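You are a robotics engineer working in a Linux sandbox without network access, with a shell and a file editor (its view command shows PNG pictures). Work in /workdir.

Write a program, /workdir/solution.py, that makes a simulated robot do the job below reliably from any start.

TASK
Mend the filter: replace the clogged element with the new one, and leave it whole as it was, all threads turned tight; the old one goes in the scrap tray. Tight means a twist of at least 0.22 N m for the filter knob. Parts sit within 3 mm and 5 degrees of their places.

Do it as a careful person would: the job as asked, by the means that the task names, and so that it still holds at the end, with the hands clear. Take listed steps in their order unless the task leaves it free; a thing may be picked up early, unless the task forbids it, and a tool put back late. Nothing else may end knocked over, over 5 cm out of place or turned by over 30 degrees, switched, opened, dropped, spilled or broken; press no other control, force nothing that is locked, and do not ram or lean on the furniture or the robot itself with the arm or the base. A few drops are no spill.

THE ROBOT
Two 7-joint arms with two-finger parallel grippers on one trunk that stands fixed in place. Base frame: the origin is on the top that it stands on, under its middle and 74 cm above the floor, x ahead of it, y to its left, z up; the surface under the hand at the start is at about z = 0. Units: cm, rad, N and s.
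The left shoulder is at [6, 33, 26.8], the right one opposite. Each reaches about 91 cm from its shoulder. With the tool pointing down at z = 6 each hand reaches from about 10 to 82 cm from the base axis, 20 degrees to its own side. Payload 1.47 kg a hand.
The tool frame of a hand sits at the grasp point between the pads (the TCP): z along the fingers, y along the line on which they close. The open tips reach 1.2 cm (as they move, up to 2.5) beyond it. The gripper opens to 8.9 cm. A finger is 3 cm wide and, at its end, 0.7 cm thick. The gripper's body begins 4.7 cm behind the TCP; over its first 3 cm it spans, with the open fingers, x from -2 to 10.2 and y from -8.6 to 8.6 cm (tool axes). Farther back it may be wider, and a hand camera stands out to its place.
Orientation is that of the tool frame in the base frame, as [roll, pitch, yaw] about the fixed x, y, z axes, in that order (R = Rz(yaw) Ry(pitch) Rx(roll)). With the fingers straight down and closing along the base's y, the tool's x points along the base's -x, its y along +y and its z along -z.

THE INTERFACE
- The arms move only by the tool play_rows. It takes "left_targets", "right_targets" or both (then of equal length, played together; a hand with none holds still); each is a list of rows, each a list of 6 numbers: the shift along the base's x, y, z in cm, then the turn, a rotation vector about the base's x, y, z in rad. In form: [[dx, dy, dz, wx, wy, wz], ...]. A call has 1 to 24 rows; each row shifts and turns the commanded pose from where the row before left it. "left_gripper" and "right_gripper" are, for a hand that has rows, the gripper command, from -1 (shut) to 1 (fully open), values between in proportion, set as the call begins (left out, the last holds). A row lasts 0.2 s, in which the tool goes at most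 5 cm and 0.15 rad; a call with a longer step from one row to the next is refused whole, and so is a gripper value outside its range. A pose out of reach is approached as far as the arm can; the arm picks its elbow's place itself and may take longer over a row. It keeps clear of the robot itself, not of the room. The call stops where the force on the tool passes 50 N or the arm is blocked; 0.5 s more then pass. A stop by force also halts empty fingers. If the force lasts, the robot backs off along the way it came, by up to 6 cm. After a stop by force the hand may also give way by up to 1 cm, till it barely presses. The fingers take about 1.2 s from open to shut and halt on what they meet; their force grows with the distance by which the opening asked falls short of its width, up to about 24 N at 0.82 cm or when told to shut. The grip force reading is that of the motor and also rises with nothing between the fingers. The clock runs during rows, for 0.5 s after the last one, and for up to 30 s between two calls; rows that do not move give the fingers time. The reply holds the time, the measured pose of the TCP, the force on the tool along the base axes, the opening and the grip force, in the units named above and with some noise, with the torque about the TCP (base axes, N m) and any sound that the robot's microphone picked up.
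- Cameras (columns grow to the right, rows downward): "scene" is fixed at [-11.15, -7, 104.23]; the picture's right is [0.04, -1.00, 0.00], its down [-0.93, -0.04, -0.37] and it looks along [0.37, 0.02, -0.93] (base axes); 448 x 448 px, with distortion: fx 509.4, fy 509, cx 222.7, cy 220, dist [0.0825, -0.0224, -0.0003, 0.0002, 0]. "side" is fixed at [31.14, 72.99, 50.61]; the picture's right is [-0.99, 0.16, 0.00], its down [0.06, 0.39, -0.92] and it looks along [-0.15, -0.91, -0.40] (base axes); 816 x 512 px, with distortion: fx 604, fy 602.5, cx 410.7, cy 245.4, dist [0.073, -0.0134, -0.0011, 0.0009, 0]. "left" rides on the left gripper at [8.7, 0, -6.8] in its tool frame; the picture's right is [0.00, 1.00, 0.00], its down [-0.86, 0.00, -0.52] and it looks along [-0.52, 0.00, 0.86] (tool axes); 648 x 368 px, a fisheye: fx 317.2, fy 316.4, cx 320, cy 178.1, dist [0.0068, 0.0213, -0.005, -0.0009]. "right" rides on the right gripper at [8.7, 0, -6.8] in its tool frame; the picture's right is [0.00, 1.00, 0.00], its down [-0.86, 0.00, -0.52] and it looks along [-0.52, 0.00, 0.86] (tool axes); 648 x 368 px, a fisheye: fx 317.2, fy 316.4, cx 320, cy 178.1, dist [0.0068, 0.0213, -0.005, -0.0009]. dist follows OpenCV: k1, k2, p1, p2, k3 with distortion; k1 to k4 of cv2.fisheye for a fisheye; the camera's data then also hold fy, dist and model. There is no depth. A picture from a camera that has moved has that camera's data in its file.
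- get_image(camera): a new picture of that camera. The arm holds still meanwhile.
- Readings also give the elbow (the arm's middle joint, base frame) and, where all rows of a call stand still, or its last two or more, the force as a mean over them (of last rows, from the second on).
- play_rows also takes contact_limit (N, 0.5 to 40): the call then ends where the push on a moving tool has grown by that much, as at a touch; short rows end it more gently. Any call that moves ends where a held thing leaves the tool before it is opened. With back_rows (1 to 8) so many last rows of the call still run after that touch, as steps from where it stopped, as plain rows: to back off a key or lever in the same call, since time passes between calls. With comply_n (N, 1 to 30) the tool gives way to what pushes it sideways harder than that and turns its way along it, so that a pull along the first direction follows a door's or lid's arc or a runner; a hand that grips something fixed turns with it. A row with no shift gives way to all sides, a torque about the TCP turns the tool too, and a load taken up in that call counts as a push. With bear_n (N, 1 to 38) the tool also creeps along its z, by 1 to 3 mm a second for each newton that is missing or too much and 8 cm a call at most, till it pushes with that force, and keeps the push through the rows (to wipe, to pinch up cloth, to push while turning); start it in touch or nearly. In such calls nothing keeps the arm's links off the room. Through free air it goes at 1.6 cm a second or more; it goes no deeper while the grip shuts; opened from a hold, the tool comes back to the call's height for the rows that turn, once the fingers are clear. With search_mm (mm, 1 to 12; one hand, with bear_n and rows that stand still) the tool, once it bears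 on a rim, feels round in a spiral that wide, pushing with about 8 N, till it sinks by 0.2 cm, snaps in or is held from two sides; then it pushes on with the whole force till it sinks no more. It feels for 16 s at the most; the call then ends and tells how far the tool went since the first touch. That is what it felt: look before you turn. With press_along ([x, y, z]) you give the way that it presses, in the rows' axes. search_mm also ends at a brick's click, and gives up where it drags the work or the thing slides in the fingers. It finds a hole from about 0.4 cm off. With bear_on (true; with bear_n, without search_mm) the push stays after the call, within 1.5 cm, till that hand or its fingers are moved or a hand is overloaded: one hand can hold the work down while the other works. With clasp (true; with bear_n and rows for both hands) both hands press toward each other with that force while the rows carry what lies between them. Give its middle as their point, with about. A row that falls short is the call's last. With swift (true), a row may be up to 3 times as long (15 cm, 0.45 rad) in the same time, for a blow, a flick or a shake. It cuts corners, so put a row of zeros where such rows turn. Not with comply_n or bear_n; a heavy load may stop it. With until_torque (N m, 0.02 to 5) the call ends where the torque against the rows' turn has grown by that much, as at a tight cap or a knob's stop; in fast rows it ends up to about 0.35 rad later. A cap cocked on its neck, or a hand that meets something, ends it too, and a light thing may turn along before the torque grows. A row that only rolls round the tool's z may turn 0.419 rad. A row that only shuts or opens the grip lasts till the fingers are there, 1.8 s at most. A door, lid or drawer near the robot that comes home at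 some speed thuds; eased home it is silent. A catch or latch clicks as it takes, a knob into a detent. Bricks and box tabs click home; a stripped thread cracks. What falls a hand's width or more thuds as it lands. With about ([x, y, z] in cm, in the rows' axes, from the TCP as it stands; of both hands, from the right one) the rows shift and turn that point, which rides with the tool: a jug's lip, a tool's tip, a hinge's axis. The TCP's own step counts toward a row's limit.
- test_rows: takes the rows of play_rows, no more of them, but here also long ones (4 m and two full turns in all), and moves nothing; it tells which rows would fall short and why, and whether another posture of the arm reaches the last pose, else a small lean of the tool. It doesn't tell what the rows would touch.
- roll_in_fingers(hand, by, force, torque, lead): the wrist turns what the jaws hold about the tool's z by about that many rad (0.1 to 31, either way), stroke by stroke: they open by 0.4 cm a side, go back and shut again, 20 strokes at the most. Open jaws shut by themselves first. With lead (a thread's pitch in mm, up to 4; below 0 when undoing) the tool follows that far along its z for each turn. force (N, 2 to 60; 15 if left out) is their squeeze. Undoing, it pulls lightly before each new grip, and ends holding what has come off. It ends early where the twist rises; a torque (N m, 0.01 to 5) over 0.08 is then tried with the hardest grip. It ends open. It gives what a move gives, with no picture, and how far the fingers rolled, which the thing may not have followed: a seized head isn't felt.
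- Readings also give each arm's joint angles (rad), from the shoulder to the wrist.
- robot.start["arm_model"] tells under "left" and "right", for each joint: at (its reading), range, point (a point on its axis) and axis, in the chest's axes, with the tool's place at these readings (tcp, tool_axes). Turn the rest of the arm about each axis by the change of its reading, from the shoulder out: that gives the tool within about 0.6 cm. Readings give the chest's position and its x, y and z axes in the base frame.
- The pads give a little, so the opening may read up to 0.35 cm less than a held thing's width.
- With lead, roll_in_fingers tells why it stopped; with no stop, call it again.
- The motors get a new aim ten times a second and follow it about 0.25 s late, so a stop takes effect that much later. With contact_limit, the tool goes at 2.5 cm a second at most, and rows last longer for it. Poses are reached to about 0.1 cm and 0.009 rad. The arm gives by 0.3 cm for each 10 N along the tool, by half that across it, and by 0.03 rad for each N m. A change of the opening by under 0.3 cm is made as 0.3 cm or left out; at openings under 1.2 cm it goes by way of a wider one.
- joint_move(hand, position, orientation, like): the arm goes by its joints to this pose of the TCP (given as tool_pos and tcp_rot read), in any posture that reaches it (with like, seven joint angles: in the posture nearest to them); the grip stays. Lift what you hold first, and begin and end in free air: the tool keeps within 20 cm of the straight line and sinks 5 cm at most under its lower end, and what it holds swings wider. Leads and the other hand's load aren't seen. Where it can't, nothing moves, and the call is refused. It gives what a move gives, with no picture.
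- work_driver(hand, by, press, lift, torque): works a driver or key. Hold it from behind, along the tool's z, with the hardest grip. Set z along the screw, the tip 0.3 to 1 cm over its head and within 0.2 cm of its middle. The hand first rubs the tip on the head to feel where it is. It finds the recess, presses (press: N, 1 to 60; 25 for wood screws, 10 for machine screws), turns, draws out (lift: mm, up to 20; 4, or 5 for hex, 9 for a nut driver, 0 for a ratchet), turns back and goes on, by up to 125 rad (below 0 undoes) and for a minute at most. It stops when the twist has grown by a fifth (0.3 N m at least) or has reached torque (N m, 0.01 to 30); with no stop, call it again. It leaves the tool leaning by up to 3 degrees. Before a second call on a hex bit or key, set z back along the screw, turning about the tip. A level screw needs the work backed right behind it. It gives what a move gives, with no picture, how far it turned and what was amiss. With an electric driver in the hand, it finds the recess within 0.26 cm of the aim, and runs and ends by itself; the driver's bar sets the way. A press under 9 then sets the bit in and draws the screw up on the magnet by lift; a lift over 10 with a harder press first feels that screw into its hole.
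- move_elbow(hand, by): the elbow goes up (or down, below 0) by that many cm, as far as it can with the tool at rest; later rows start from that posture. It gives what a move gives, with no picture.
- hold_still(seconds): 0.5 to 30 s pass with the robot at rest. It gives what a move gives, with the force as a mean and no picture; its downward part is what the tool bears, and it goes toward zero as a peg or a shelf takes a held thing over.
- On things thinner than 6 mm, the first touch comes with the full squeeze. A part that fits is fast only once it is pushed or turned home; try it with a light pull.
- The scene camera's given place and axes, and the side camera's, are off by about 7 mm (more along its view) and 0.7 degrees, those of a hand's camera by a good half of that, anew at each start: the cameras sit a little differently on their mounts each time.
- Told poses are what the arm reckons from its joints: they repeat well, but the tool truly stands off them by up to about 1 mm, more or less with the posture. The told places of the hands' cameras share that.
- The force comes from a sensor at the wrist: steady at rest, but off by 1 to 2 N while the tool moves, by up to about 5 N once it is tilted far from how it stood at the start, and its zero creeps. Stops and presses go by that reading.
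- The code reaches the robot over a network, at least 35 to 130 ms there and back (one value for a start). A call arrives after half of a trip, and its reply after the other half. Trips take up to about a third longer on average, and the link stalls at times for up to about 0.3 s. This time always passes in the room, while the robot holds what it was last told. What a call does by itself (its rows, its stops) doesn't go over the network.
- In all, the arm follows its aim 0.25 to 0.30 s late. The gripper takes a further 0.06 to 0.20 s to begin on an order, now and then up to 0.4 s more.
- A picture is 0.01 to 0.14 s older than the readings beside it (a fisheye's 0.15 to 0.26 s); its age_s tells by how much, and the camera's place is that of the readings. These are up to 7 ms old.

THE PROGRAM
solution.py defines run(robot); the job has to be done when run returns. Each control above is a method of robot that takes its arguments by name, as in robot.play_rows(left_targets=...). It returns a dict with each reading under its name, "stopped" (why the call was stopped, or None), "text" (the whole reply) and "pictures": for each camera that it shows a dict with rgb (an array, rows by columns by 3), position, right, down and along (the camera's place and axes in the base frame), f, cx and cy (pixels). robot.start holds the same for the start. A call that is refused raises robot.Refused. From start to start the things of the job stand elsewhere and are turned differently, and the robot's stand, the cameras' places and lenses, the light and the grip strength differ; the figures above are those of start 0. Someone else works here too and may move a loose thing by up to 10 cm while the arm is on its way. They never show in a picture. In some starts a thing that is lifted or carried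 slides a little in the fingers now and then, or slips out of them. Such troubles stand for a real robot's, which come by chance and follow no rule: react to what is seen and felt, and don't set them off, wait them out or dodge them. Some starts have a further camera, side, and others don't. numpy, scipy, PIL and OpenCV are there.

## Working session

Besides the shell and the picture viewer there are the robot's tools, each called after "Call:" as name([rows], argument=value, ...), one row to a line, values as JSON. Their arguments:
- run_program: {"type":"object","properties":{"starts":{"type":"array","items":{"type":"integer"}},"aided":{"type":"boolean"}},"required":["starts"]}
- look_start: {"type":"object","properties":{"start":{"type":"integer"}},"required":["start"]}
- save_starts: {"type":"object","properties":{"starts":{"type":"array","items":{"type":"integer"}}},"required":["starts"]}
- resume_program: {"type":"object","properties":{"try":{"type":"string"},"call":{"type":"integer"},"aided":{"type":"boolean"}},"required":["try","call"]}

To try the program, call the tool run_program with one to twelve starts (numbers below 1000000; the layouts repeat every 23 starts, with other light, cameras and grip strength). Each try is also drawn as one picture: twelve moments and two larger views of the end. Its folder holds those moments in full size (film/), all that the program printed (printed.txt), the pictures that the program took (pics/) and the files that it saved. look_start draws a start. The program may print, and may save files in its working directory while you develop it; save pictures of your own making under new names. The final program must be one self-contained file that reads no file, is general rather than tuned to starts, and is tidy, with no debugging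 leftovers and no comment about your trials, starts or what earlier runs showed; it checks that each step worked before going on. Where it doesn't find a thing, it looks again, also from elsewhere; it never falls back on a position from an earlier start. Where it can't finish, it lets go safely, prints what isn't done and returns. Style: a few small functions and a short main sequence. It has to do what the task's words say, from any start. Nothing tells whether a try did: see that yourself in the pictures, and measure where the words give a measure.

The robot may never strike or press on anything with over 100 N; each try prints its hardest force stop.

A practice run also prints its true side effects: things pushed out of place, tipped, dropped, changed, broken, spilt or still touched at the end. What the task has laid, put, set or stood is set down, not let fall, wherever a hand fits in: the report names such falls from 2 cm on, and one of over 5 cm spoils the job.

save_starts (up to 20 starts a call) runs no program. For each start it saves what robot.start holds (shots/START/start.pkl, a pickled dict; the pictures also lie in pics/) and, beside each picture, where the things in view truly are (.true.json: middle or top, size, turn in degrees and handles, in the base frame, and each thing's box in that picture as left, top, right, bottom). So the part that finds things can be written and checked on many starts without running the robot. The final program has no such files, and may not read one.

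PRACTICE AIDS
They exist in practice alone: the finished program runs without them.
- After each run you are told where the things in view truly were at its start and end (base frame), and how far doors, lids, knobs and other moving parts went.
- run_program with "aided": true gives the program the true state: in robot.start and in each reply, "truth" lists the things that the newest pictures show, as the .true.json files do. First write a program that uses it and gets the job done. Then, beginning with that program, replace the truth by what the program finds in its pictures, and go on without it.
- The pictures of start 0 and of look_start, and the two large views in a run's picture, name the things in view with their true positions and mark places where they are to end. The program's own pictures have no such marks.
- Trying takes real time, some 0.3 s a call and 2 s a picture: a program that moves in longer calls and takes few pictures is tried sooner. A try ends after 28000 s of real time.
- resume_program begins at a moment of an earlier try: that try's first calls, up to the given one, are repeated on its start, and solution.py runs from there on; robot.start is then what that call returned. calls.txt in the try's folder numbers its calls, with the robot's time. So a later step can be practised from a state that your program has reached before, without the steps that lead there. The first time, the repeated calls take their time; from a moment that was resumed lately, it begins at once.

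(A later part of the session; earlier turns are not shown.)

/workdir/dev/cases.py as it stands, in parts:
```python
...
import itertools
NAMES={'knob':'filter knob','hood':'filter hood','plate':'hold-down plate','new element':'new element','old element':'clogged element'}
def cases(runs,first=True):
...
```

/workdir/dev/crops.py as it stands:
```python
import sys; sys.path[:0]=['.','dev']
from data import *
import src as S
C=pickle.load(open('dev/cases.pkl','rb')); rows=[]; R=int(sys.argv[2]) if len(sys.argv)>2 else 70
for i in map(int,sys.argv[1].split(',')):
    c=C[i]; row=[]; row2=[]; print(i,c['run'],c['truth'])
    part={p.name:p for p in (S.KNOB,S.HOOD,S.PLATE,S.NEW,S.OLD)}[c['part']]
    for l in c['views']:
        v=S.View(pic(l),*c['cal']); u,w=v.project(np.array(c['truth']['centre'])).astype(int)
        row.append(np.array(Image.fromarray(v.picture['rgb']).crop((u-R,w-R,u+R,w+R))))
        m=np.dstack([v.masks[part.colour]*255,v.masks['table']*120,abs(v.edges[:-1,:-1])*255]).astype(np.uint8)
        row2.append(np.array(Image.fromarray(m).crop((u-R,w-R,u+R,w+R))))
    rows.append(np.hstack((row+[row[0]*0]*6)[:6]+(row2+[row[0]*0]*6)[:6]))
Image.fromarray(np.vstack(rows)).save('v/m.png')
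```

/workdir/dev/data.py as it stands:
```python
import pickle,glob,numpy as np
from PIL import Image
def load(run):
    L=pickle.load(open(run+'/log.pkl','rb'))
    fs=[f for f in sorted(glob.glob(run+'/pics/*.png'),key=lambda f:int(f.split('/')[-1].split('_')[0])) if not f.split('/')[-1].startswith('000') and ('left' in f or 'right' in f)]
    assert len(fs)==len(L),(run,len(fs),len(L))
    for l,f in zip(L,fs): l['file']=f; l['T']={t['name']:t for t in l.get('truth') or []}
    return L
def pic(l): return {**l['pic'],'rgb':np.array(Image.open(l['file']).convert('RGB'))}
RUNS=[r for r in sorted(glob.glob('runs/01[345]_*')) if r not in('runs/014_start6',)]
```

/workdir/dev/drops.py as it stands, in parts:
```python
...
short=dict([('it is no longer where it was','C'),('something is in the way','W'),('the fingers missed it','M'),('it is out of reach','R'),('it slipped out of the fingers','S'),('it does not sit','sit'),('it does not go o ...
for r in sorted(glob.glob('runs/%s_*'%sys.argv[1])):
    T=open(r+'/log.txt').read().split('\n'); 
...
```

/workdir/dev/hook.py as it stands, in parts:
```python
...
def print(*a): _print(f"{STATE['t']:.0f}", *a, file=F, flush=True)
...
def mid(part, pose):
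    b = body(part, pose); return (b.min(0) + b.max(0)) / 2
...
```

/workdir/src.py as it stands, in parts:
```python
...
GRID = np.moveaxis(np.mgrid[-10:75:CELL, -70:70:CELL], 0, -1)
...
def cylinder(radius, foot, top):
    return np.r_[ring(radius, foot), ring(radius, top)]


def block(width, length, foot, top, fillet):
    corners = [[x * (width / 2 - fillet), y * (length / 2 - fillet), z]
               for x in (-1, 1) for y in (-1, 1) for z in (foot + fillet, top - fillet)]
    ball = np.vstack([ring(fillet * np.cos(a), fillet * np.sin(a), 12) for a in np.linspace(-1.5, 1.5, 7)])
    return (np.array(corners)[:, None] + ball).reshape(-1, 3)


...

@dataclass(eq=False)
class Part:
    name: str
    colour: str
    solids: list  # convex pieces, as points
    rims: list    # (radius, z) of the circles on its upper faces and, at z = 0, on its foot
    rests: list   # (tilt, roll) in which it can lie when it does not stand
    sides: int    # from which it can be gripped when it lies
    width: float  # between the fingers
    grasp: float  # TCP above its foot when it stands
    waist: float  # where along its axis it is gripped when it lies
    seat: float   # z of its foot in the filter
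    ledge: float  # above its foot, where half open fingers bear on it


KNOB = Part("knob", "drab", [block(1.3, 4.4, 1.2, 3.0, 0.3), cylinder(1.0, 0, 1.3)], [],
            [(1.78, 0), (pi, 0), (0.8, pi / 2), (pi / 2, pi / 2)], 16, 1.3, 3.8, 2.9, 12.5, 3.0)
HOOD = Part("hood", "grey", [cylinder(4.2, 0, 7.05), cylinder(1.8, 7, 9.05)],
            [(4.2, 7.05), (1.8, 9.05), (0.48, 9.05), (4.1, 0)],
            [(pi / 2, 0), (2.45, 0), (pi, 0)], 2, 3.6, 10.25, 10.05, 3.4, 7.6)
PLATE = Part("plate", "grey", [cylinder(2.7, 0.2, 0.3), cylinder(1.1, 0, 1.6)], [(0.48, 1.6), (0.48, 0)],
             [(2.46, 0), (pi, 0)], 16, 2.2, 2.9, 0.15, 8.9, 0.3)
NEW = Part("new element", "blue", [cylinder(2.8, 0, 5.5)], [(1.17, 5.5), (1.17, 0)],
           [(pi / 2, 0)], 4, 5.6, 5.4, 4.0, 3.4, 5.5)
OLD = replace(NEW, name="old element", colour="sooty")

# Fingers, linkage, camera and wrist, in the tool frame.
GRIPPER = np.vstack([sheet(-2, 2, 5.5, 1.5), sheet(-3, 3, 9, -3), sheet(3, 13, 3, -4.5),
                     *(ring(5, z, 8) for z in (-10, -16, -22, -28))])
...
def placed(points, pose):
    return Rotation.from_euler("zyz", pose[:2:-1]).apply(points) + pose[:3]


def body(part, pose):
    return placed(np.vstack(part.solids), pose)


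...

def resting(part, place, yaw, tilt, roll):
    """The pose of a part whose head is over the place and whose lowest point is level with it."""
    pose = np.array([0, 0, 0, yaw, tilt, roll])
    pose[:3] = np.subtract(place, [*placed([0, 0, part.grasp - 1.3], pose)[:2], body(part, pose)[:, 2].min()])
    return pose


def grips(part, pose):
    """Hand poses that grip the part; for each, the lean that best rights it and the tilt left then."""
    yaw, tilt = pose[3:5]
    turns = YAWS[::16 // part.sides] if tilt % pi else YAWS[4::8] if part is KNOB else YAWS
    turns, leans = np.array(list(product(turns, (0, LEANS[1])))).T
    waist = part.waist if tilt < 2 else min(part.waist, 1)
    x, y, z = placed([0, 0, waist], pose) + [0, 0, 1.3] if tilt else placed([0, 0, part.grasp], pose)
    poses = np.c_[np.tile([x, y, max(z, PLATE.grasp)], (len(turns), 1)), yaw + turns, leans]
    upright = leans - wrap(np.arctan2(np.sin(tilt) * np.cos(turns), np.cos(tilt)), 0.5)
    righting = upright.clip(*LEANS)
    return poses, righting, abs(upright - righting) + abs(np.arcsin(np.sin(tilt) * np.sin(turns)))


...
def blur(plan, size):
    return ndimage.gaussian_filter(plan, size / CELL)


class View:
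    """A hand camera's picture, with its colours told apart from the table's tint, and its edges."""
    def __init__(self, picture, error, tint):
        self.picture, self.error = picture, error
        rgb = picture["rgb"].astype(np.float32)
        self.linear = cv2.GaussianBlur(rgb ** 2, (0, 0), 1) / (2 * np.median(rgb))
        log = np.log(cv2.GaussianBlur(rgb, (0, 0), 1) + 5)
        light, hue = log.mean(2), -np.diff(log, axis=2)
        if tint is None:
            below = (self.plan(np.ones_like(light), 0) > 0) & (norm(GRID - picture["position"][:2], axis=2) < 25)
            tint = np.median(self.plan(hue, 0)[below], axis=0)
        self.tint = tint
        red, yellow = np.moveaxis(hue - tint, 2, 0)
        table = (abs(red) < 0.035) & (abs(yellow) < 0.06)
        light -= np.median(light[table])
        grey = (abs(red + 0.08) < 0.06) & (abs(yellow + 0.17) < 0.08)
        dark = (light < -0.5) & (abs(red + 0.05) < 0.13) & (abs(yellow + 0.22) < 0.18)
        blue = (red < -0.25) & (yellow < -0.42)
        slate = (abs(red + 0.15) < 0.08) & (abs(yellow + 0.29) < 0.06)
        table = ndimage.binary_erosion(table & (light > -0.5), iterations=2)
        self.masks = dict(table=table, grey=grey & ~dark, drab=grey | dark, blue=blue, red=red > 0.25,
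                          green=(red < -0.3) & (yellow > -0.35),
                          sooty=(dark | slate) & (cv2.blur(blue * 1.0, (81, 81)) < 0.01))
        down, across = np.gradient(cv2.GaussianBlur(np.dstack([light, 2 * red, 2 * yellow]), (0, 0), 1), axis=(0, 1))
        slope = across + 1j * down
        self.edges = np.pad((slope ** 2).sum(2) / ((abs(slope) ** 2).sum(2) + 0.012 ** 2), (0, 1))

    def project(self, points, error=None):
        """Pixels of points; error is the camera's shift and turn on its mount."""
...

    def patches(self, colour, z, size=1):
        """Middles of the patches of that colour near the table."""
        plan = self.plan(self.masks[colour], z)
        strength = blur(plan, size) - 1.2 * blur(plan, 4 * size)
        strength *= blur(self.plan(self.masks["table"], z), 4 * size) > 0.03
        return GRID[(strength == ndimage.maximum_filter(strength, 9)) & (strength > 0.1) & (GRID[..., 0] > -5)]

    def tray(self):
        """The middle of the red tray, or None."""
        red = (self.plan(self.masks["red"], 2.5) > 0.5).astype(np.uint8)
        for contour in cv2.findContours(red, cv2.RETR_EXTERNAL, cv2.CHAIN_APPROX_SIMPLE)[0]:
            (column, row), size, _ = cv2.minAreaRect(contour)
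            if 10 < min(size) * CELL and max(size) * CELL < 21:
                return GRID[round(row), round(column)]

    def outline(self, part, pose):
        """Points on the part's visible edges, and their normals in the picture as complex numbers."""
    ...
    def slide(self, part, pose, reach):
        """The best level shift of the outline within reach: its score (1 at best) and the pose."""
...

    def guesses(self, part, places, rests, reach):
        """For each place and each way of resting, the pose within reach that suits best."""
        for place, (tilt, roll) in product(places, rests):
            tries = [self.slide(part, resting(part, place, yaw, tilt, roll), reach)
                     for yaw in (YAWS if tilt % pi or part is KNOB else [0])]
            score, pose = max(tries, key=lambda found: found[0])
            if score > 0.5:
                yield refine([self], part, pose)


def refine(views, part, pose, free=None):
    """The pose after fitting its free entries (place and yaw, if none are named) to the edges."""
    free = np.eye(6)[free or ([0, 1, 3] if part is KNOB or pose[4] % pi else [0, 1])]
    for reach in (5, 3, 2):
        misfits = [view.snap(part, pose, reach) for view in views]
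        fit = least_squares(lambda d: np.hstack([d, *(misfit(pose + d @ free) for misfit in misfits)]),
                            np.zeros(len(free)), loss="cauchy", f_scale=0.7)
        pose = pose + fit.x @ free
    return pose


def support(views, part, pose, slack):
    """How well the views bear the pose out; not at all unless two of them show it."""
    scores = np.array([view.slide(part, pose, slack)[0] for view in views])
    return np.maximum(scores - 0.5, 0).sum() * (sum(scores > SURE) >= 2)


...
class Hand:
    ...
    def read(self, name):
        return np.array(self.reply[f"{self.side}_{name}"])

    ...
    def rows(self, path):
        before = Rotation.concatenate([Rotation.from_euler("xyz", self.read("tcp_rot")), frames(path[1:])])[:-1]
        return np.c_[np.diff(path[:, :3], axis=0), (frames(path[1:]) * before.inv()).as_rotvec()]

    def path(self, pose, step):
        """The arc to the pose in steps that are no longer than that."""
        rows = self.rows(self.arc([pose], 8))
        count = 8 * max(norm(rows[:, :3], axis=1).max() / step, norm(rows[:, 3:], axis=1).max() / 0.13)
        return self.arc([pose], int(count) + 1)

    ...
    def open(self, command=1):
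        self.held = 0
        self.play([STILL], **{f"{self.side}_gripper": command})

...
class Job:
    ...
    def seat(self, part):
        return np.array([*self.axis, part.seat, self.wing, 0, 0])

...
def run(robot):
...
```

View /workdir/v/m.png

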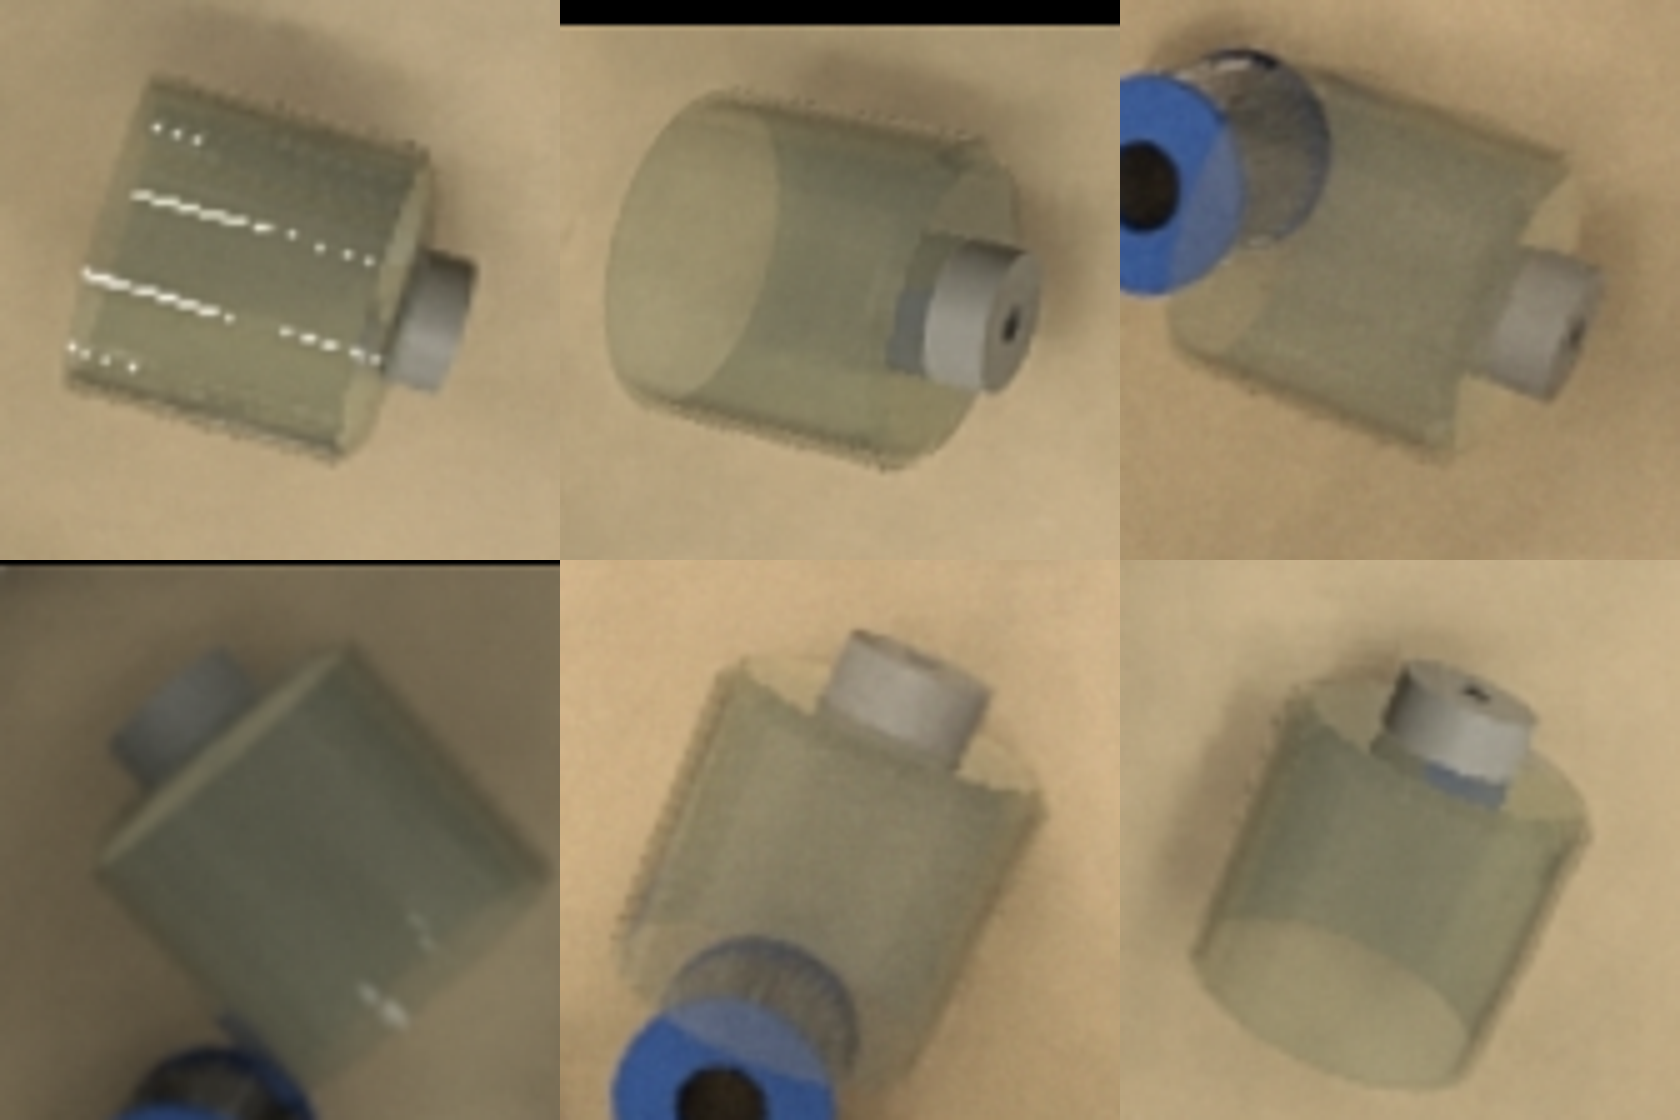

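```bash
cd /workdir; cp src.py dev/src_v3.py; python - <<'E'
s=open('src.py').read()
def rep(a,b,n=1):
    global s
    assert s.count(a)==n,(a,s.count(a))
    s=s.replace(a,b)
def between(a,b,new):
    global s
    i=s.index(a); j=s.index(b,i); s=s[:i]+new+s[j:]
between('@dataclass(eq=False)','OLD = replace','''@dataclass(eq=False)
class Part:
    name: str
    colour: str
    patch: tuple  # of that colour: its radius, and its height above the foot
    solids: list  # convex pieces, as points
    rims: list    # (radius, z) of the circles on its upper faces and, at z = 0, on its foot
    rests: list   # (tilt, roll) in which it can lie when it does not stand
    sides: int    # from which it can be gripped when it lies
    width: float  # between the fingers
    grasp: float  # TCP above its foot when it stands
    waist: float  # where along its axis it is gripped when it lies
    seat: float   # z of its foot in the filter
    ledge: float  # above its foot, where half open fingers bear on it


KNOB = Part("knob", "drab", (1, 2.2), [block(1.3, 4.4, 1.2, 3.0, 0.3), cylinder(1.0, 0, 1.3)], [],
            [(1.78, 0), (pi, 0), (0.8, pi / 2), (pi / 2, pi / 2)],
            sides=16, width=1.3, grasp=3.8, waist=2.9, seat=12.5, ledge=3.0)
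HOOD = Part("hood", "glass", (2.5, 4), [cylinder(4.2, 0, 7.05), cylinder(1.8, 7, 9.05)],
            [(4.2, 7.05), (1.8, 9.05), (0.48, 9.05), (4.1, 0)], [(pi / 2, 0), (2.45, 0), (pi, 0)],
            sides=2, width=3.6, grasp=10.25, waist=10.05, seat=3.4, ledge=7.6)
PLATE = Part("plate", "grey", (1.5, 0.4), [cylinder(2.7, 0.2, 0.3), cylinder(1.1, 0, 1.6)],
             [(0.48, 1.6), (0.48, 0)], [(2.46, 0), (pi, 0)],
             sides=16, width=2.2, grasp=2.9, waist=0.15, seat=8.9, ledge=0.3)
NEW = Part("new element", "blue", (1.5, 4.1), [cylinder(2.8, 0, 5.5)], [(1.17, 5.5), (1.17, 0)], [(pi / 2, 0)],
           sides=4, width=5.6, grasp=5.4, waist=4.0, seat=3.4, ledge=5.5)
''')
between('def resting(','def grips(','''def resting(part, place, yaw, tilt, roll):
    """The pose of a part whose patch of colour is over the place and whose lowest point is level with it."""
    pose = np.array([0, 0, 0, yaw, tilt, roll])
    pose[:3] = np.subtract(place, [*placed([0, 0, part.patch[1]], pose)[:2], body(part, pose)[:, 2].min()])
    return pose


''')
rep('''        self.masks = dict(table=table, grey=grey & ~dark, drab=grey | dark, blue=blue, red=red > 0.25,
''','''        self.masks = dict(table=table, grey=grey & ~dark, drab=grey | dark, blue=blue, red=red > 0.25,
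                          glass=(abs(red + 0.07) < 0.045) & (abs(yellow + 0.03) < 0.08) & (abs(light + 0.35) < 0.25),
''')
between('    def patches(self','    def tray(self','''    def patches(self, colour, z, size):
        """How much each cell of the grid looks like a patch of that colour and size near the table."""
        plan = self.plan(self.masks[colour], z)
        strength = np.maximum(blur(plan, size) - 1.2 * blur(plan, 3 * size), 0)
        return strength * (blur(self.plan(self.masks["table"], z), 3 * size) > 0.03) * (GRID[..., 0] > -5)

''')
between('    def guesses(self','def refine(','''    def guess(self, part, place, rest, reach):
        """The pose within reach of the place that suits that way of resting best."""
        count = 3 * norm(np.ptp(np.vstack(part.solids), axis=0)) if rest[0] % pi or part is KNOB else 1
        tries = [self.slide(part, resting(part, place, yaw, *rest), reach) for yaw in np.arange(0, 2 * pi, 2 * pi / count)]
        return refine([self], part, max(tries, key=lambda found: found[0])[1])


def sightings(views, colour, z, size):
    """The likeliest places of a patch of colour at that height, each with the views that show it best."""
    strengths = np.array([view.patches(colour, z, size) for view in views])
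    total = strengths.sum(0)
    peaks = np.argwhere((total == ndimage.maximum_filter(total, 9)) & (total > 0.1))
    for row, column in sorted(peaks, key=lambda peak: -total[tuple(peak)])[:6]:
        for index in np.argsort(-strengths[:, row, column])[:2]:
            yield GRID[row, column], views[index]


def candidates(views, part):
    """Poses in which the part may rest on the table."""
    for rest in [(0, 0), *part.rests]:
        z = placed([0, 0, part.patch[1]], resting(part, (0, 0, 0), 0, *rest))[2]
        for place, view in sightings(views, part.colour, z, part.patch[0]):
            yield view.guess(part, (*place, 0), rest, 2.5)


''')
open('src.py','w').write(s)
E
cat > dev/f1.py <<'E'
from src import *
def find(views, part, seat):
    poses=[seat,*candidates(views,part),*(v.guess(part,seat[:3],(0,0),1) for v in views)]
    s=[support(views,part,p,0.7) for p in poses]
    o=np.argsort(s)[::-1]; far=[k for k in o if norm(poses[k][:2]-poses[o[0]][:2])>6]
    return poses[np.argmax(s)],f"sup {max(s):.2f} next {s[far[0]] if far else 0:.2f} n {len(poses)}"
E
time python dev/ev7.py f1 hood
```

```text
25 020_start4 hood [-11.8  47.3   4.5] t0 -> d 48.7 t0 sup 0.00 next 0.00 n 55
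31 020_start6 hood [18.4 14.4  4.7] t148 -> d 23.4 t0 sup 0.00 next 0.00 n 55
39 021_start13 hood [18.4 50.   4.2] t90 -> d 53.3 t0 sup 0.00 next 0.00 n 55
69 021_start15 hood [10.3 14.7  4.2] t90 -> d 17.9 t0 sup 0.00 next 0.00 n 55
75 021_start15 hood [10.6 14.3  4.1] t90 -> d 17.8 t0 sup 0.00 next 0.00 n 55
82 021_start16 hood [-9.7 22.7  4.2] t90 -> d 24.7 t0 sup 0.00 next 0.00 n 55
90 021_start16 hood [28.9 21.8  4.5] t180 -> d 36.2 t0 sup 0.00 next 0.00 n 55
94 021_start17 hood [ 2.1 13.6  4.4] t87 -> d 13.8 t0 sup 0.00 next 0.00 n 55
101 021_start17 hood [ 2.3 14.1  4.1] t90 -> d 14.3 t0 sup 0.00 next 0.00 n 55
127 021_start2 hood [-16.7  25.7   4.2] t90 -> d 30.6 t0 sup 0.00 next 0.00 n 55
128 021_start2 hood [-16.9  25.6   4.1] t90 -> d 30.7 t0 sup 0.00 next 0.00 n 55
158 021_start21 hood [0.7 1.4 9.4] t30 -> d 1.6 t0 sup 0.00 next 0.00 n 55
hood 11/12; hood odd 12/23 | cpu 9.2 max 11 err 0.37
real	2m42.797s
user	5m21.832s
sys	0m0.522s
```

```bash
cd /workdir; cat > dev/t2.py <<'E'
# overlay of the best candidate near the truth: t2.py ids [R]
import sys; sys.path[:0]=['.','dev']
from data import *
import src as S, cv2
C=pickle.load(open('dev/cases.pkl','rb')); rows=[]; R=int(sys.argv[2]) if len(sys.argv)>2 else 60; Z=280/(2*R)
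for i in map(int,sys.argv[1].split(',')):
    c=C[i]; V=[S.View(pic(l),*c['cal']) for l in c['views']]; T=np.array(c['truth']['centre'])
    part={p.name:p for p in (S.KNOB,S.HOOD,S.PLATE,S.NEW,S.OLD)}[c['part']]
    P=[p for p in S.candidates(V,part) if np.linalg.norm(S.body(part,p).mean(0)[:2]-T[:2])<6]
    sc=[np.array([v.slide(part,p,0.7)[0] for v in V]) for p in P]
    if not P: print(i,'no candidate'); continue
    k=np.argmax([np.sort(s)[-3:].sum() for s in sc]); best=P[k]; print(i,len(P),best.round(2),sc[k].round(2),c['truth']['tilt']); row=[]
    for v in V:
        u,w=v.project(T).astype(int); p2=v.slide(part,best,0.7)[1]
        im=np.array(Image.fromarray(v.picture['rgb']).crop((u-R,w-R,u+R,w+R)).resize((280,280),Image.BICUBIC))
        pts,n=v.outline(part,p2); uv=v.project(S.placed(pts,p2)); a,b=np.rint(uv).astype(int).clip(-1,[648,368]).T; g=(n.conj()**2*v.edges[b,a]).real
        for p,q in zip(uv,g): cv2.circle(im,tuple(((p-[u-R,w-R]+.5)*Z).astype(int)),1,(0,255,0) if q>.5 else (255,255,0) if q>0.1 else (255,0,0),-1)
        row.append(im)
    rows.append(np.hstack((row+[row[0]*0]*6)[:6]))
Image.fromarray(np.vstack(rows)).save('v/m.png')
E
python dev/t2.py 69,82,94,127
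```

```text
69 8 [41.49 21.93  4.2   3.75  1.57  0.  ] [0.47 0.43 0.65 0.49 0.58 0.63] 90
82 8 [14.41 25.76  4.2   5.53  1.57  0.  ] [0.49 0.64 0.64 0.48 0.69 0.6 ] 90
94 8 [35.78 27.88  4.2   4.4   1.57  0.  ] [0.45 0.38 0.51 0.44 0.42 0.34] 87
127 8 [ 7.67 24.77  4.2   4.32  1.57  0.  ] [0.47 0.69 0.37 0.58 0.61 0.38] 90
```

View /workdir/v/m.png

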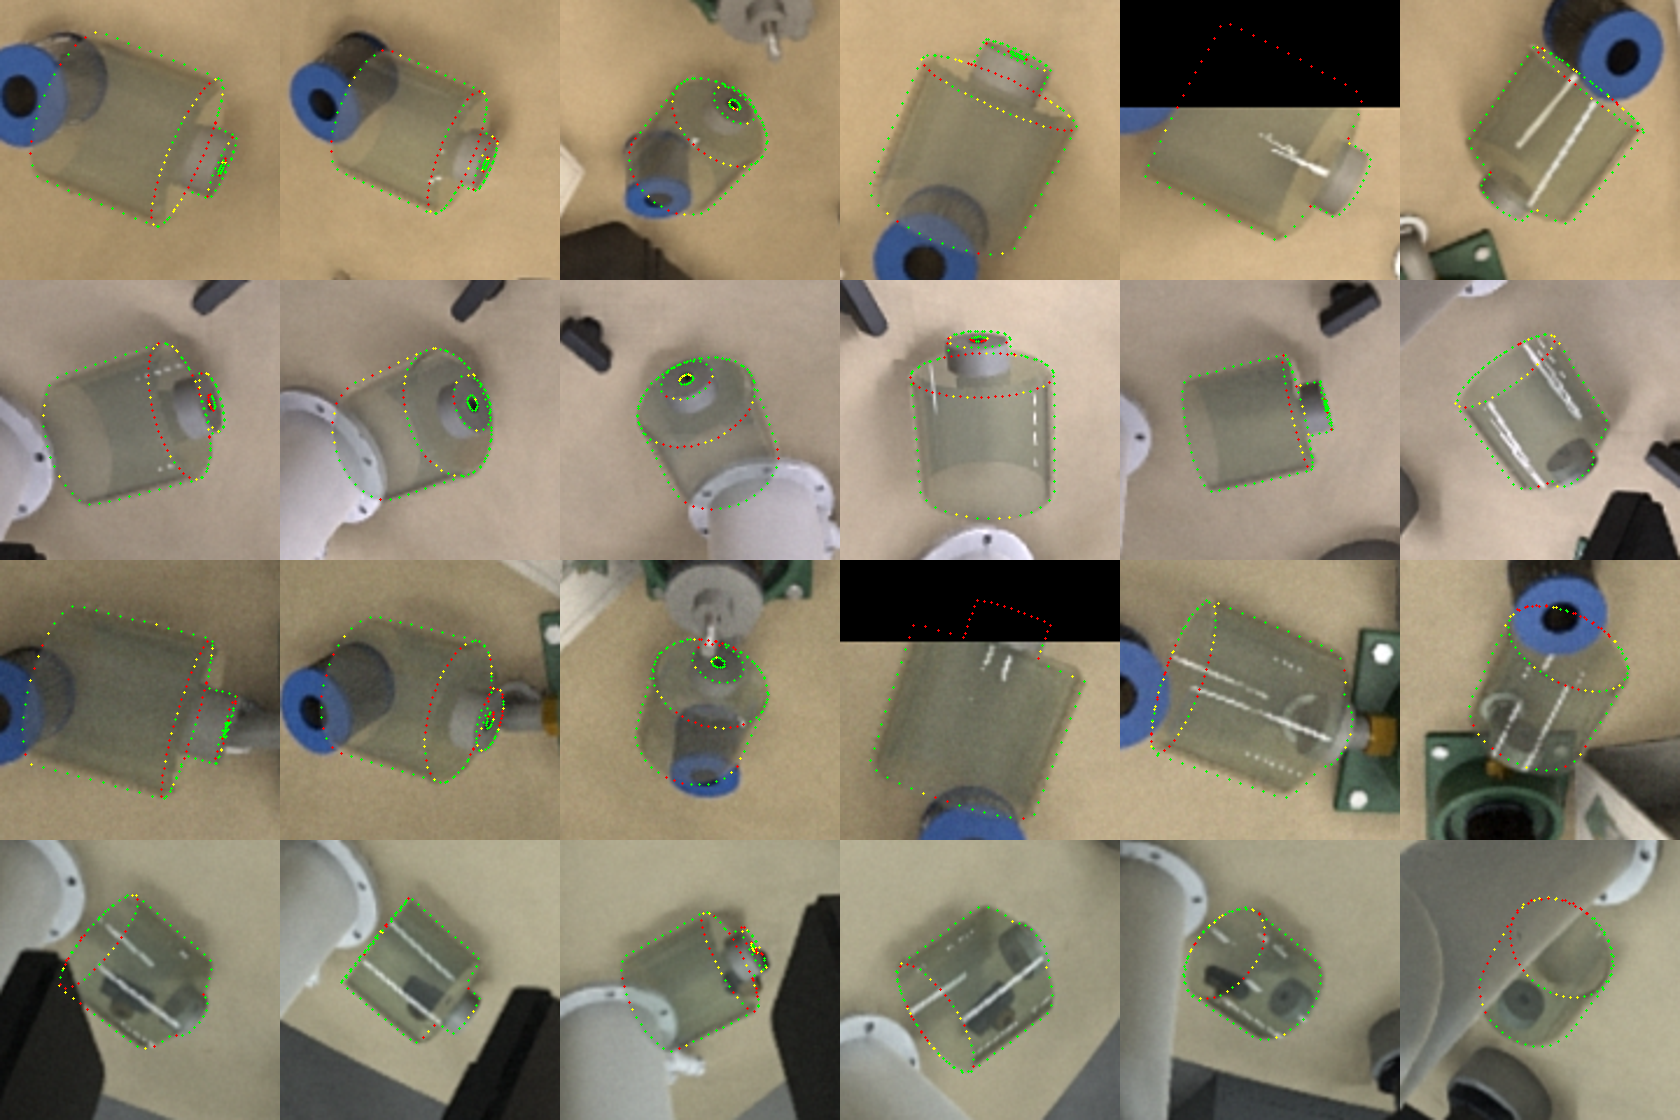

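```bash
cd /workdir; sed -i 's/\[(4.2, 7.05), (1.8, 9.05), (0.48, 9.05), (4.1, 0)\]/[(1.8, 9.05), (0.48, 9.05)]/' src.py
cat > dev/ev8.py <<'E'
# caches candidates and their per-view scores: ev8.py out [part]
import sys,time; sys.path[:0]=['.','dev']
from data import *
from multiprocessing import Pool
import src as M
C=pickle.load(open('dev/cases.pkl','rb')); P={p.name:p for p in (M.KNOB,M.HOOD,M.PLATE,M.NEW,M.OLD)}
sel=sys.argv[2] if len(sys.argv)>2 else ''
idx=[i for i,c in enumerate(C) if sel in c['part'] and len(c['views'])>=5]
def f(i):
    c=C[i]; part=P[c['part']]; V=[M.View(pic(l),*c['cal']) for l in c['views']]; seat=np.array([*c['axis'],part.seat,0,0,0.])
    poses=[*M.candidates(V,part),*(v.guess(part,seat[:3],(0,0),1) for v in V)]; T=c['truth']; out=[]
    for p in poses:
        b=M.body(part,p); mid=(b.min(0)+b.max(0))/2; d=np.linalg.norm(mid[:2]-T['centre'][:2]); tilt=np.degrees(p[4]); tt=T['tilt']
        if 'element' in part.name: tilt,tt=min(tilt,180-tilt),min(tt,180-tt)
        S=[v.slide(part,p,0.7) for v in V]
        fill=[]
        for v,(s,q) in zip(V,S):
            uv=v.project(M.body(part,q)); m=np.zeros(v.masks['table'].shape,np.uint8)
            for so in part.solids: M.cv2.fillConvexPoly(m,M.cv2.convexHull(v.project(M.placed(so,q)).astype(np.int32)),1)
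            m=m>0; fill.append((v.masks[part.colour][m].mean(),v.masks['table'][m].mean()) if m.any() else (0,0))
        out.append(dict(pose=p,ok=d<1.5 and abs(tilt-tt)<21,d=d,s=np.array([s for s,q in S]),fill=np.array(fill),mount=p[2]==part.seat and not p[4]))
    return dict(i=i,part=part.name,T=T,axis=c['axis'],run=c['run'],c=out)
with Pool(2) as p: R=p.map(f,idx,1)
pickle.dump(R,open(sys.argv[1],'wb'))
E
time python dev/ev8.py dev/c_hood.pkl hood
cat > dev/ev9.py <<'E'
import sys,pickle,numpy as np,collections
R=[r for f in sys.argv[1:] for r in pickle.load(open(f,'rb'))]
F={'old':lambda c:np.maximum(c['s']-.5,0).sum()*(sum(c['s']>.65)>=2),
'.5':lambda c:np.maximum(c['s']-.5,0).sum(),
'.4':lambda c:np.maximum(c['s']-.4,0).sum(),
'sq.4':lambda c:(np.maximum(c['s']-.4,0)**2).sum(),
'top3':lambda c:np.sort(c['s'])[-3:].sum(),
'.4 table':lambda c:np.maximum(c['s']-.4-c['fill'][:,1],0).sum(),
'.5 colour':lambda c:(np.maximum(c['s']-.5,0)*np.minimum(c['fill'][:,0]*5+.3,1)).sum(),
}
for n,f in F.items():
    S=collections.defaultdict(list); bad=[]
    for r in R:
        b=max(r['c'],key=f); S[r['part']].append(b['ok'])
        if not b['ok']: bad.append(f"{r['i']}{'' if any(c['ok'] for c in r['c']) else '!'}")
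    print(n,{k:f"{sum(v)}/{len(v)}" for k,v in S.items()},*bad)
f=F['.5']
for r in R:
    good=max([f(c) for c in r['c'] if c['ok']],default=0); w=max([c for c in r['c'] if not c['ok']],key=f)
    if good<f(w)+0.15: print(r['i'],r['part'],(np.array(r['T']['centre'])-[*r['axis'],0]).round(1),r['T']['tilt'],f"good {good:.2f} wrong {f(w):.2f} d {w['d']:.1f} t{np.degrees(w['pose'][4]):.0f}",'mount'*w['mount'],w['s'].round(2))
E
python dev/ev9.py dev/c_hood.pkl
```

```text
old {'hood': '27/35'} 25 31 90 94 101 121 139 158!
.5 {'hood': '31/35'} 25 31 139 158!
.4 {'hood': '33/35'} 25 158!
sq.4 {'hood': '32/35'} 31 139 158!
top3 {'hood': '32/35'} 25 101 158!
.4 table {'hood': '30/35'} 25 31 36 139 158!
.5 colour {'hood': '31/35'} 25 31 139 158!
real	2m3.623s
user	4m5.019s
sys	0m0.427s
Traceback (most recent call last):
  File "/workdir/dev/ev9.py", line 20, in <module>
    if good<f(w)+0.15: print(r['i'],r['part'],(np.array(r['T']['centre'])-[*r['axis'],0]).round(1),r['T']['tilt'],f"good {good:.2f} wrong {f(w):.2f} d {w['d']:.1f} t{np.degrees(w['pose'][4]):.0f}",'mount'*w['mount'],w['s'].round(2))
                                                                                                                                                                                                     ~~~~~~~^~~~~~~~~~~
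TypeError: can't multiply sequence by non-int of type 'numpy.bool'
```

```bash
cd /workdir; sed -i "s/'mount'\*w\['mount'\]/'mount'*int(w['mount'])/; s/^f=F\['.5'\]/f=F['.4']/" dev/ev9.py; time (python dev/ev8.py dev/c_knob.pkl knob; python dev/ev8.py dev/c_plate.pkl plate; python dev/ev8.py dev/c_el.pkl element); python dev/ev9.py dev/c_*.pkl
```

```text
old {'new element': '37/37', 'old element': '20/21', 'hood': '27/35', 'knob': '27/31', 'plate': '25/29'} 131! 25 31 90 94 101 121 139 158! 50! 92! 126! 155 49 95 159 169!
.5 {'new element': '37/37', 'old element': '20/21', 'hood': '31/35', 'knob': '27/31', 'plate': '26/29'} 131! 25 31 139 158! 50! 92! 126! 155 49 95 169!
.4 {'new element': '37/37', 'old element': '20/21', 'hood': '33/35', 'knob': '27/31', 'plate': '26/29'} 131! 25 158! 50! 92! 126! 155 49 95 169!
sq.4 {'new element': '37/37', 'old element': '20/21', 'hood': '32/35', 'knob': '27/31', 'plate': '27/29'} 131! 31 139 158! 50! 92! 126! 155 49 169!
top3 {'new element': '37/37', 'old element': '20/21', 'hood': '32/35', 'knob': '27/31', 'plate': '27/29'} 131! 25 101 158! 50! 92! 126! 155 49 169!
.4 table {'new element': '37/37', 'old element': '20/21', 'hood': '30/35', 'knob': '27/31', 'plate': '26/29'} 131! 25 31 36 139 158! 50! 92! 126! 155 49 95 169!
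.5 colour {'new element': '37/37', 'old element': '20/21', 'hood': '31/35', 'knob': '27/31', 'plate': '27/29'} 131! 25 31 139 158! 50! 92! 126! 155 49 169!
131 old element [12.6 -1.8  2.7] 90 good 0.00 wrong 0.50 d 17.9 t0  [0.59 0.31 0.47 0.64 0.   0.33]
25 hood [-11.8  47.3   4.5] 0 good 0.60 wrong 0.64 d 0.4 t90  [ 0.61  0.41 -0.08  0.82  0.36  0.19]
31 hood [18.4 14.4  4.7] 148 good 0.22 wrong 0.20 d 23.2 t0 mount [0.6  0.28 0.26 0.09 0.36 0.23]
121 hood [0.  0.  7.9] 0 good 0.33 wrong 0.21 d 28.0 t180  [ 0.39  0.61  0.23  0.   -0.    0.04]
139 hood [ 0.2  0.  10.5] 11 good 0.39 wrong 0.36 d 24.6 t180  [0.54 0.61 0.33 0.   0.31 0.  ]
158 hood [0.7 1.4 9.4] 30 good 0.00 wrong 0.42 d 26.5 t180  [ 0.19 -0.05  0.14  0.38  0.56  0.66]
50 knob [ 11.5 -12.6   0.9] 102 good 0.00 wrong 0.50 d 24.3 t0  [0.3  0.1  0.13 0.18 0.57 0.73]
92 knob [29.7 19.3  0.9] 102 good 0.00 wrong 0.80 d 31.7 t0  [0.62 0.33 0.3  0.25 0.64 0.74]
126 knob [-22.5  26.1   1.5] 180 good 0.00 wrong 0.30 d 41.9 t46  [0.23 0.22 0.7  0.   0.22 0.2 ]
155 knob [20.7 29.1  1. ] 90 good 0.47 wrong 0.53 d 29.0 t46  [0.68 0.35 0.18 0.   0.66 0.26]
49 plate [0.  0.1 5. ] 0 good 0.02 wrong 0.53 d 0.7 t141  [0.64 0.58 0.31 0.   0.51 0.1 ]
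95 plate [13.7 12.8  0.8] 0 good 1.06 wrong 1.33 d 18.6 t0 mount [0.72 0.65 0.66 0.   0.72 0.58]
169 plate [ 6.8 -1.1  2.6] 62 good 0.00 wrong 1.34 d 6.9 t0 mount [0.7  0.66 0.62 0.   0.72 0.64]
real	3m3.025s
user	6m0.416s
sys	0m1.503s
```

```bash
cd /workdir; cat > dev/t3.py <<'E'
import sys,time; sys.path[:0]=['.','dev']
from data import *
from multiprocessing import Pool
import src as M
from scipy import ndimage
C=pickle.load(open('dev/cases.pkl','rb')); P={p.name:p for p in (M.KNOB,M.HOOD,M.PLATE,M.NEW,M.OLD)}
R=[r for f in glob.glob('dev/c_*.pkl') for r in pickle.load(open(f,'rb')) if np.linalg.norm(np.array(r['T']['centre'][:2])-r['axis'])>3 and r['part']!='new element']
def f(r):
    c=C[r['i']]; part=P[c['part']]; V=[M.View(pic(l),*c['cal']) for l in c['views']]; T=c['truth']
    rest=min([(0,0),*part.rests],key=lambda q:abs(np.degrees(q[0])-T['tilt']))
    z=M.placed([0,0,part.patch[1]],M.resting(part,(0,0,0),0,*rest))[2]; out=[]
    for k in (0.8,1,1.3):
        S=np.array([v.patches(part.colour,z,k*part.patch[0]) for v in V]); s=np.sort(S,0)
        for total in (S.sum(0),s[-2:].sum(0),s[-3:].sum(0),s[-2]):
            pk=np.argwhere((total==ndimage.maximum_filter(total,9))&(total>0.02)); pk=sorted(pk,key=lambda p:-total[tuple(p)])
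            d=[np.linalg.norm(M.GRID[tuple(p)]-T['centre'][:2]) for p in pk]
            out.append(next((n for n,x in enumerate(d) if x<3),99))
    return r['i'],part.name,out
with Pool(2) as p:
    for r in p.map(f,R,1):
        if max(r[2])>2: print(*r)
E
time python dev/t3.py; python dev/crops.py 50,92,126,155,131,169 50 | cut -c1-100
```

```text
15 plate [0, 0, 0, 0, 0, 0, 0, 0, 2, 3, 2, 2]
23 plate [0, 0, 0, 0, 1, 0, 0, 0, 2, 3, 2, 4]
95 plate [0, 0, 0, 0, 1, 0, 0, 0, 2, 3, 3, 3]
100 plate [1, 4, 0, 4, 1, 2, 0, 1, 1, 2, 1, 2]
142 plate [1, 0, 0, 0, 1, 0, 0, 0, 2, 2, 2, 3]
167 plate [3, 0, 0, 0, 3, 0, 1, 0, 5, 4, 3, 3]
169 plate [12, 20, 12, 16, 14, 19, 18, 18, 17, 26, 21, 21]
4 knob [1, 3, 2, 3, 3, 15, 10, 11, 11, 24, 19, 21]
12 knob [0, 2, 1, 2, 0, 2, 1, 2, 1, 12, 9, 15]
37 knob [0, 1, 1, 2, 0, 2, 2, 2, 3, 5, 3, 6]
50 knob [4, 2, 3, 2, 10, 3, 4, 3, 14, 8, 12, 11]
51 knob [0, 1, 0, 1, 0, 2, 1, 2, 0, 4, 2, 4]
52 knob [0, 1, 0, 1, 0, 2, 1, 2, 0, 3, 2, 3]
53 knob [0, 0, 0, 0, 0, 2, 1, 2, 0, 4, 3, 4]
54 knob [0, 1, 0, 0, 0, 2, 1, 2, 0, 4, 1, 3]
55 knob [1, 2, 2, 2, 2, 4, 3, 4, 4, 11, 7, 13]
56 knob [0, 0, 0, 0, 0, 2, 1, 1, 0, 3, 3, 3]
67 knob [0, 0, 0, 0, 0, 2, 1, 1, 0, 4, 3, 3]
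76 knob [1, 2, 2, 2, 1, 2, 2, 2, 2, 5, 3, 7]
77 knob [0, 2, 1, 2, 0, 2, 2, 2, 0, 6, 4, 5]
79 knob [0, 2, 1, 2, 0, 2, 2, 2, 0, 4, 2, 3]
80 knob [0, 0, 0, 0, 0, 2, 0, 2, 0, 3, 1, 3]
91 knob [0, 2, 1, 2, 1, 3, 3, 3, 5, 14, 11, 12]
92 knob [48, 51, 49, 99, 60, 62, 59, 99, 99, 99, 99, 99]
102 knob [0, 1, 1, 1, 0, 2, 2, 2, 0, 6, 4, 5]
103 knob [0, 1, 1, 1, 0, 2, 2, 2, 0, 4, 2, 3]
105 knob [0, 0, 0, 0, 0, 0, 0, 1, 0, 2, 2, 3]
125 knob [1, 2, 2, 2, 1, 2, 2, 2, 3, 7, 5, 7]
126 knob [3, 11, 8, 8, 8, 21, 12, 12, 20, 37, 25, 21]
136 knob [2, 4, 3, 3, 4, 24, 13, 19, 17, 42, 32, 33]
137 knob [0, 1, 0, 0, 0, 2, 0, 2, 1, 3, 2, 4]
155 knob [2, 6, 3, 5, 0, 99, 99, 99, 0, 99, 99, 99]
156 knob [1, 2, 2, 2, 1, 2, 2, 2, 7, 9, 6, 9]
157 knob [4, 2, 2, 2, 4, 2, 3, 2, 6, 9, 8, 8]
160 knob [0, 1, 1, 1, 0, 3, 2, 3, 5, 8, 6, 8]
153 hood [0, 0, 0, 0, 0, 0, 0, 0, 0, 0, 0, 99]
42 old element [0, 0, 0, 0, 1, 2, 2, 3, 3, 7, 3, 6]
63 old element [0, 3, 1, 1, 0, 2, 1, 2, 0, 3, 0, 3]
96 old element [0, 0, 0, 0, 1, 0, 0, 0, 3, 2, 2, 3]
131 old element [34, 36, 36, 99, 99, 99, 99, 99, 36, 37, 37, 20]
143 old element [0, 0, 0, 0, 0, 0, 0, 0, 1, 3, 2, 5]
145 old element [0, 1, 0, 1, 0, 1, 2, 1, 3, 4, 3, 5]
50 runs/021_start14 {'name': 'filter knob', 'centre': [38.8, -7.6, 0.9], 'size': [4.4, 2.0, 3.0], 'y
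92 runs/021_start17 {'name': 'filter knob', 'centre': [62.0, 29.3, 0.9], 'size': [4.4, 2.0, 3.0], 'y
126 runs/021_start2 {'name': 'filter knob', 'centre': [-0.2, 21.1, 1.5], 'size': [4.4, 2.0, 3.0], 'y
155 runs/021_start20 {'name': 'filter knob', 'centre': [48.0, 29.1, 1.0], 'size': [4.4, 2.0, 3.0], '
131 runs/021_start2 {'name': 'clogged element', 'centre': [34.9, -6.8, 2.7], 'size': [5.6, 5.6, 5.5]
169 runs/021_start8 {'name': 'hold-down plate', 'centre': [29.1, -1.1, 2.6], 'size': [5.4, 5.4, 1.6]
real	0m20.117s
user	0m37.477s
sys	0m2.005s
```

View /workdir/v/m.png

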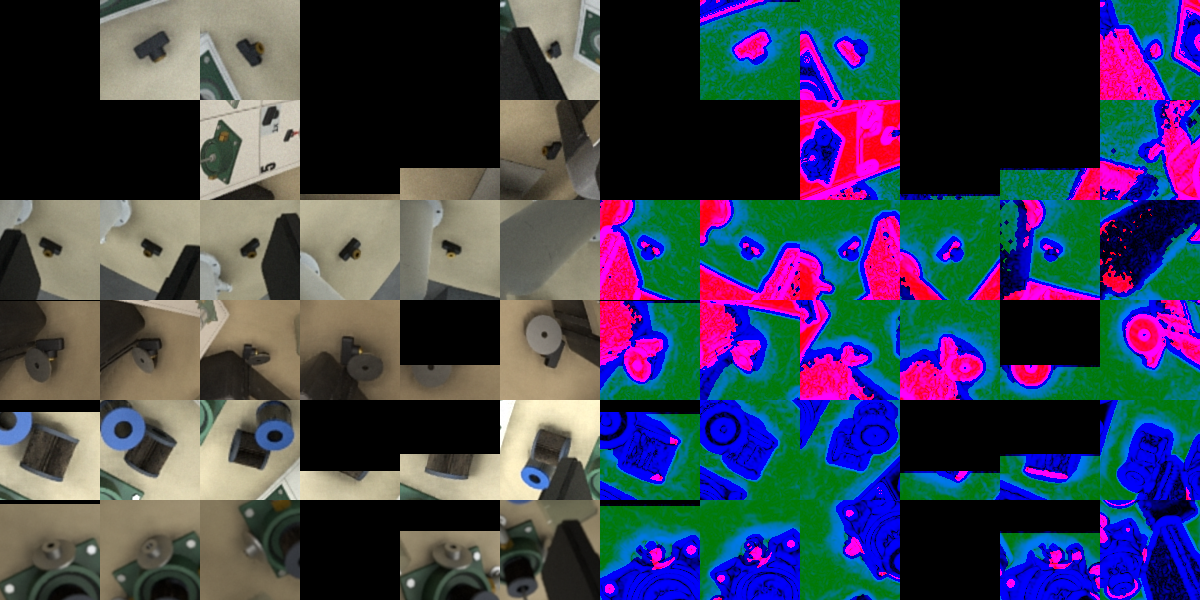

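```bash
cd /workdir; python - <<'E'
s=open('src.py').read()
def rep(a,b,n=1):
    global s
    assert s.count(a)==n,(a,s.count(a))
    s=s.replace(a,b)
rep('"drab", (1, 2.2)','"drab", (0.8, 2.2)'); rep('"glass", (2.5, 4)','"glass", (2, 4)'); rep('"grey", (1.5, 0.4)','"grey", (1.2, 0.4)'); rep('"blue", (1.5, 4.1)','"blue", (1.2, 4.1)')
rep("[:6]:\n","[:8]:\n")
open('src.py','w').write(s)
E
cat > dev/t4.py <<'E'
# scores of the true pose in confirm views
import sys; sys.path[:0]=['.','dev']
from data import *
import src as S, cv2
from multiprocessing import Pool
NAMES={'knob':'filter knob','hood':'filter hood','plate':'hold-down plate','new element':'new element','old element':'clogged element'}
P={p.name:p for p in (S.KNOB,S.HOOD,S.PLATE,S.NEW,S.OLD)}
def f(run):
    L=load(run); cal={l['side']:l['cal'] for l in L if 'cal' in l}; out=[]
    for l in L:
        if not l['tag'].startswith('confirm '): continue
        part=P[l['tag'][8:]]; T=l['T'].get(NAMES[part.name])
        if not T or np.linalg.norm(np.array(T['centre'][:2])-l['pic']['position'][:2])>22 or T['centre'][2]>5: continue
        v=S.View(pic(l),*cal[l['side']]); tt=np.radians(T['tilt']); tt=min(tt,np.pi-tt) if 'element' in part.name else tt
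        rest=min([(0,0),*part.rests],key=lambda q:abs(q[0]-tt))
        p=v.guess(part,(*T['centre'][:2],0),rest,2.5); s=v.slide(part,p,0)[0]; im=None
        if s<0.65:
            R=90; Z=200/(2*R); u,w=v.project(np.array(T['centre'])).astype(int)
            im=np.array(Image.fromarray(v.picture['rgb']).crop((u-R,w-R,u+R,w+R)).resize((200,200),Image.BICUBIC))
            pts,n=v.outline(part,p); uv=v.project(S.placed(pts,p)); a,b=np.rint(uv).astype(int).clip(-1,[648,368]).T; g=(n.conj()**2*v.edges[b,a]).real
            for q,k in zip(uv,g): cv2.circle(im,tuple(((q-[u-R,w-R]+.5)*Z).astype(int)),1,(0,255,0) if k>.5 else (255,255,0) if k>0.1 else (255,0,0),-1)
            cv2.putText(im,f"{run[5:]} {T['tilt']} {s:.2f}",(2,12),0,0.4,(255,0,255))
        out.append((part.name,round(rest[0],1),s,im))
    return out
with Pool(2) as p: R=sum(p.map(f,sorted(glob.glob('runs/%s_*'%sys.argv[1])),1),[])
import collections; D=collections.defaultdict(list)
for r in R: D[r[:2]].append(r[2])
for k,v in sorted(D.items()): print(k,len(v),np.percentile(v,[0,10,25,50]).round(2))
ims=[r[3] for r in sorted(R,key=lambda r:r[:2]) if r[3] is not None][:48]
while len(ims)%8: ims.append(ims[0]*0)
Image.fromarray(np.vstack([np.hstack(ims[i:i+8]) for i in range(0,len(ims),8)])).save('v/m.png')
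E
time python dev/t4.py '02[01]'
```

```text
('hood', 0) 55 [0.78 0.82 0.85 0.88]
('hood', 1.6) 21 [0.23 0.49 0.68 0.78]
('hood', 3.1) 4 [0.73 0.77 0.83 0.86]
('knob', 0) 46 [0.81 0.86 0.9  0.92]
('knob', 1.8) 67 [0.52 0.76 0.87 0.91]
('knob', 3.1) 3 [0.79 0.82 0.87 0.96]
('new element', 0) 95 [0.38 0.78 0.91 0.96]
('new element', 1.6) 8 [0.16 0.29 0.35 0.82]
('old element', 0) 24 [0.72 0.75 0.82 0.92]
('old element', 1.6) 14 [0.6  0.65 0.7  0.85]
('plate', 0) 82 [0.21 0.9  0.97 0.98]
('plate', 2.5) 1 [0.72 0.72 0.72 0.72]
('plate', 3.1) 53 [0.31 0.47 0.56 0.92]
real	0m44.823s
user	1m27.069s
sys	0m1.107s
```

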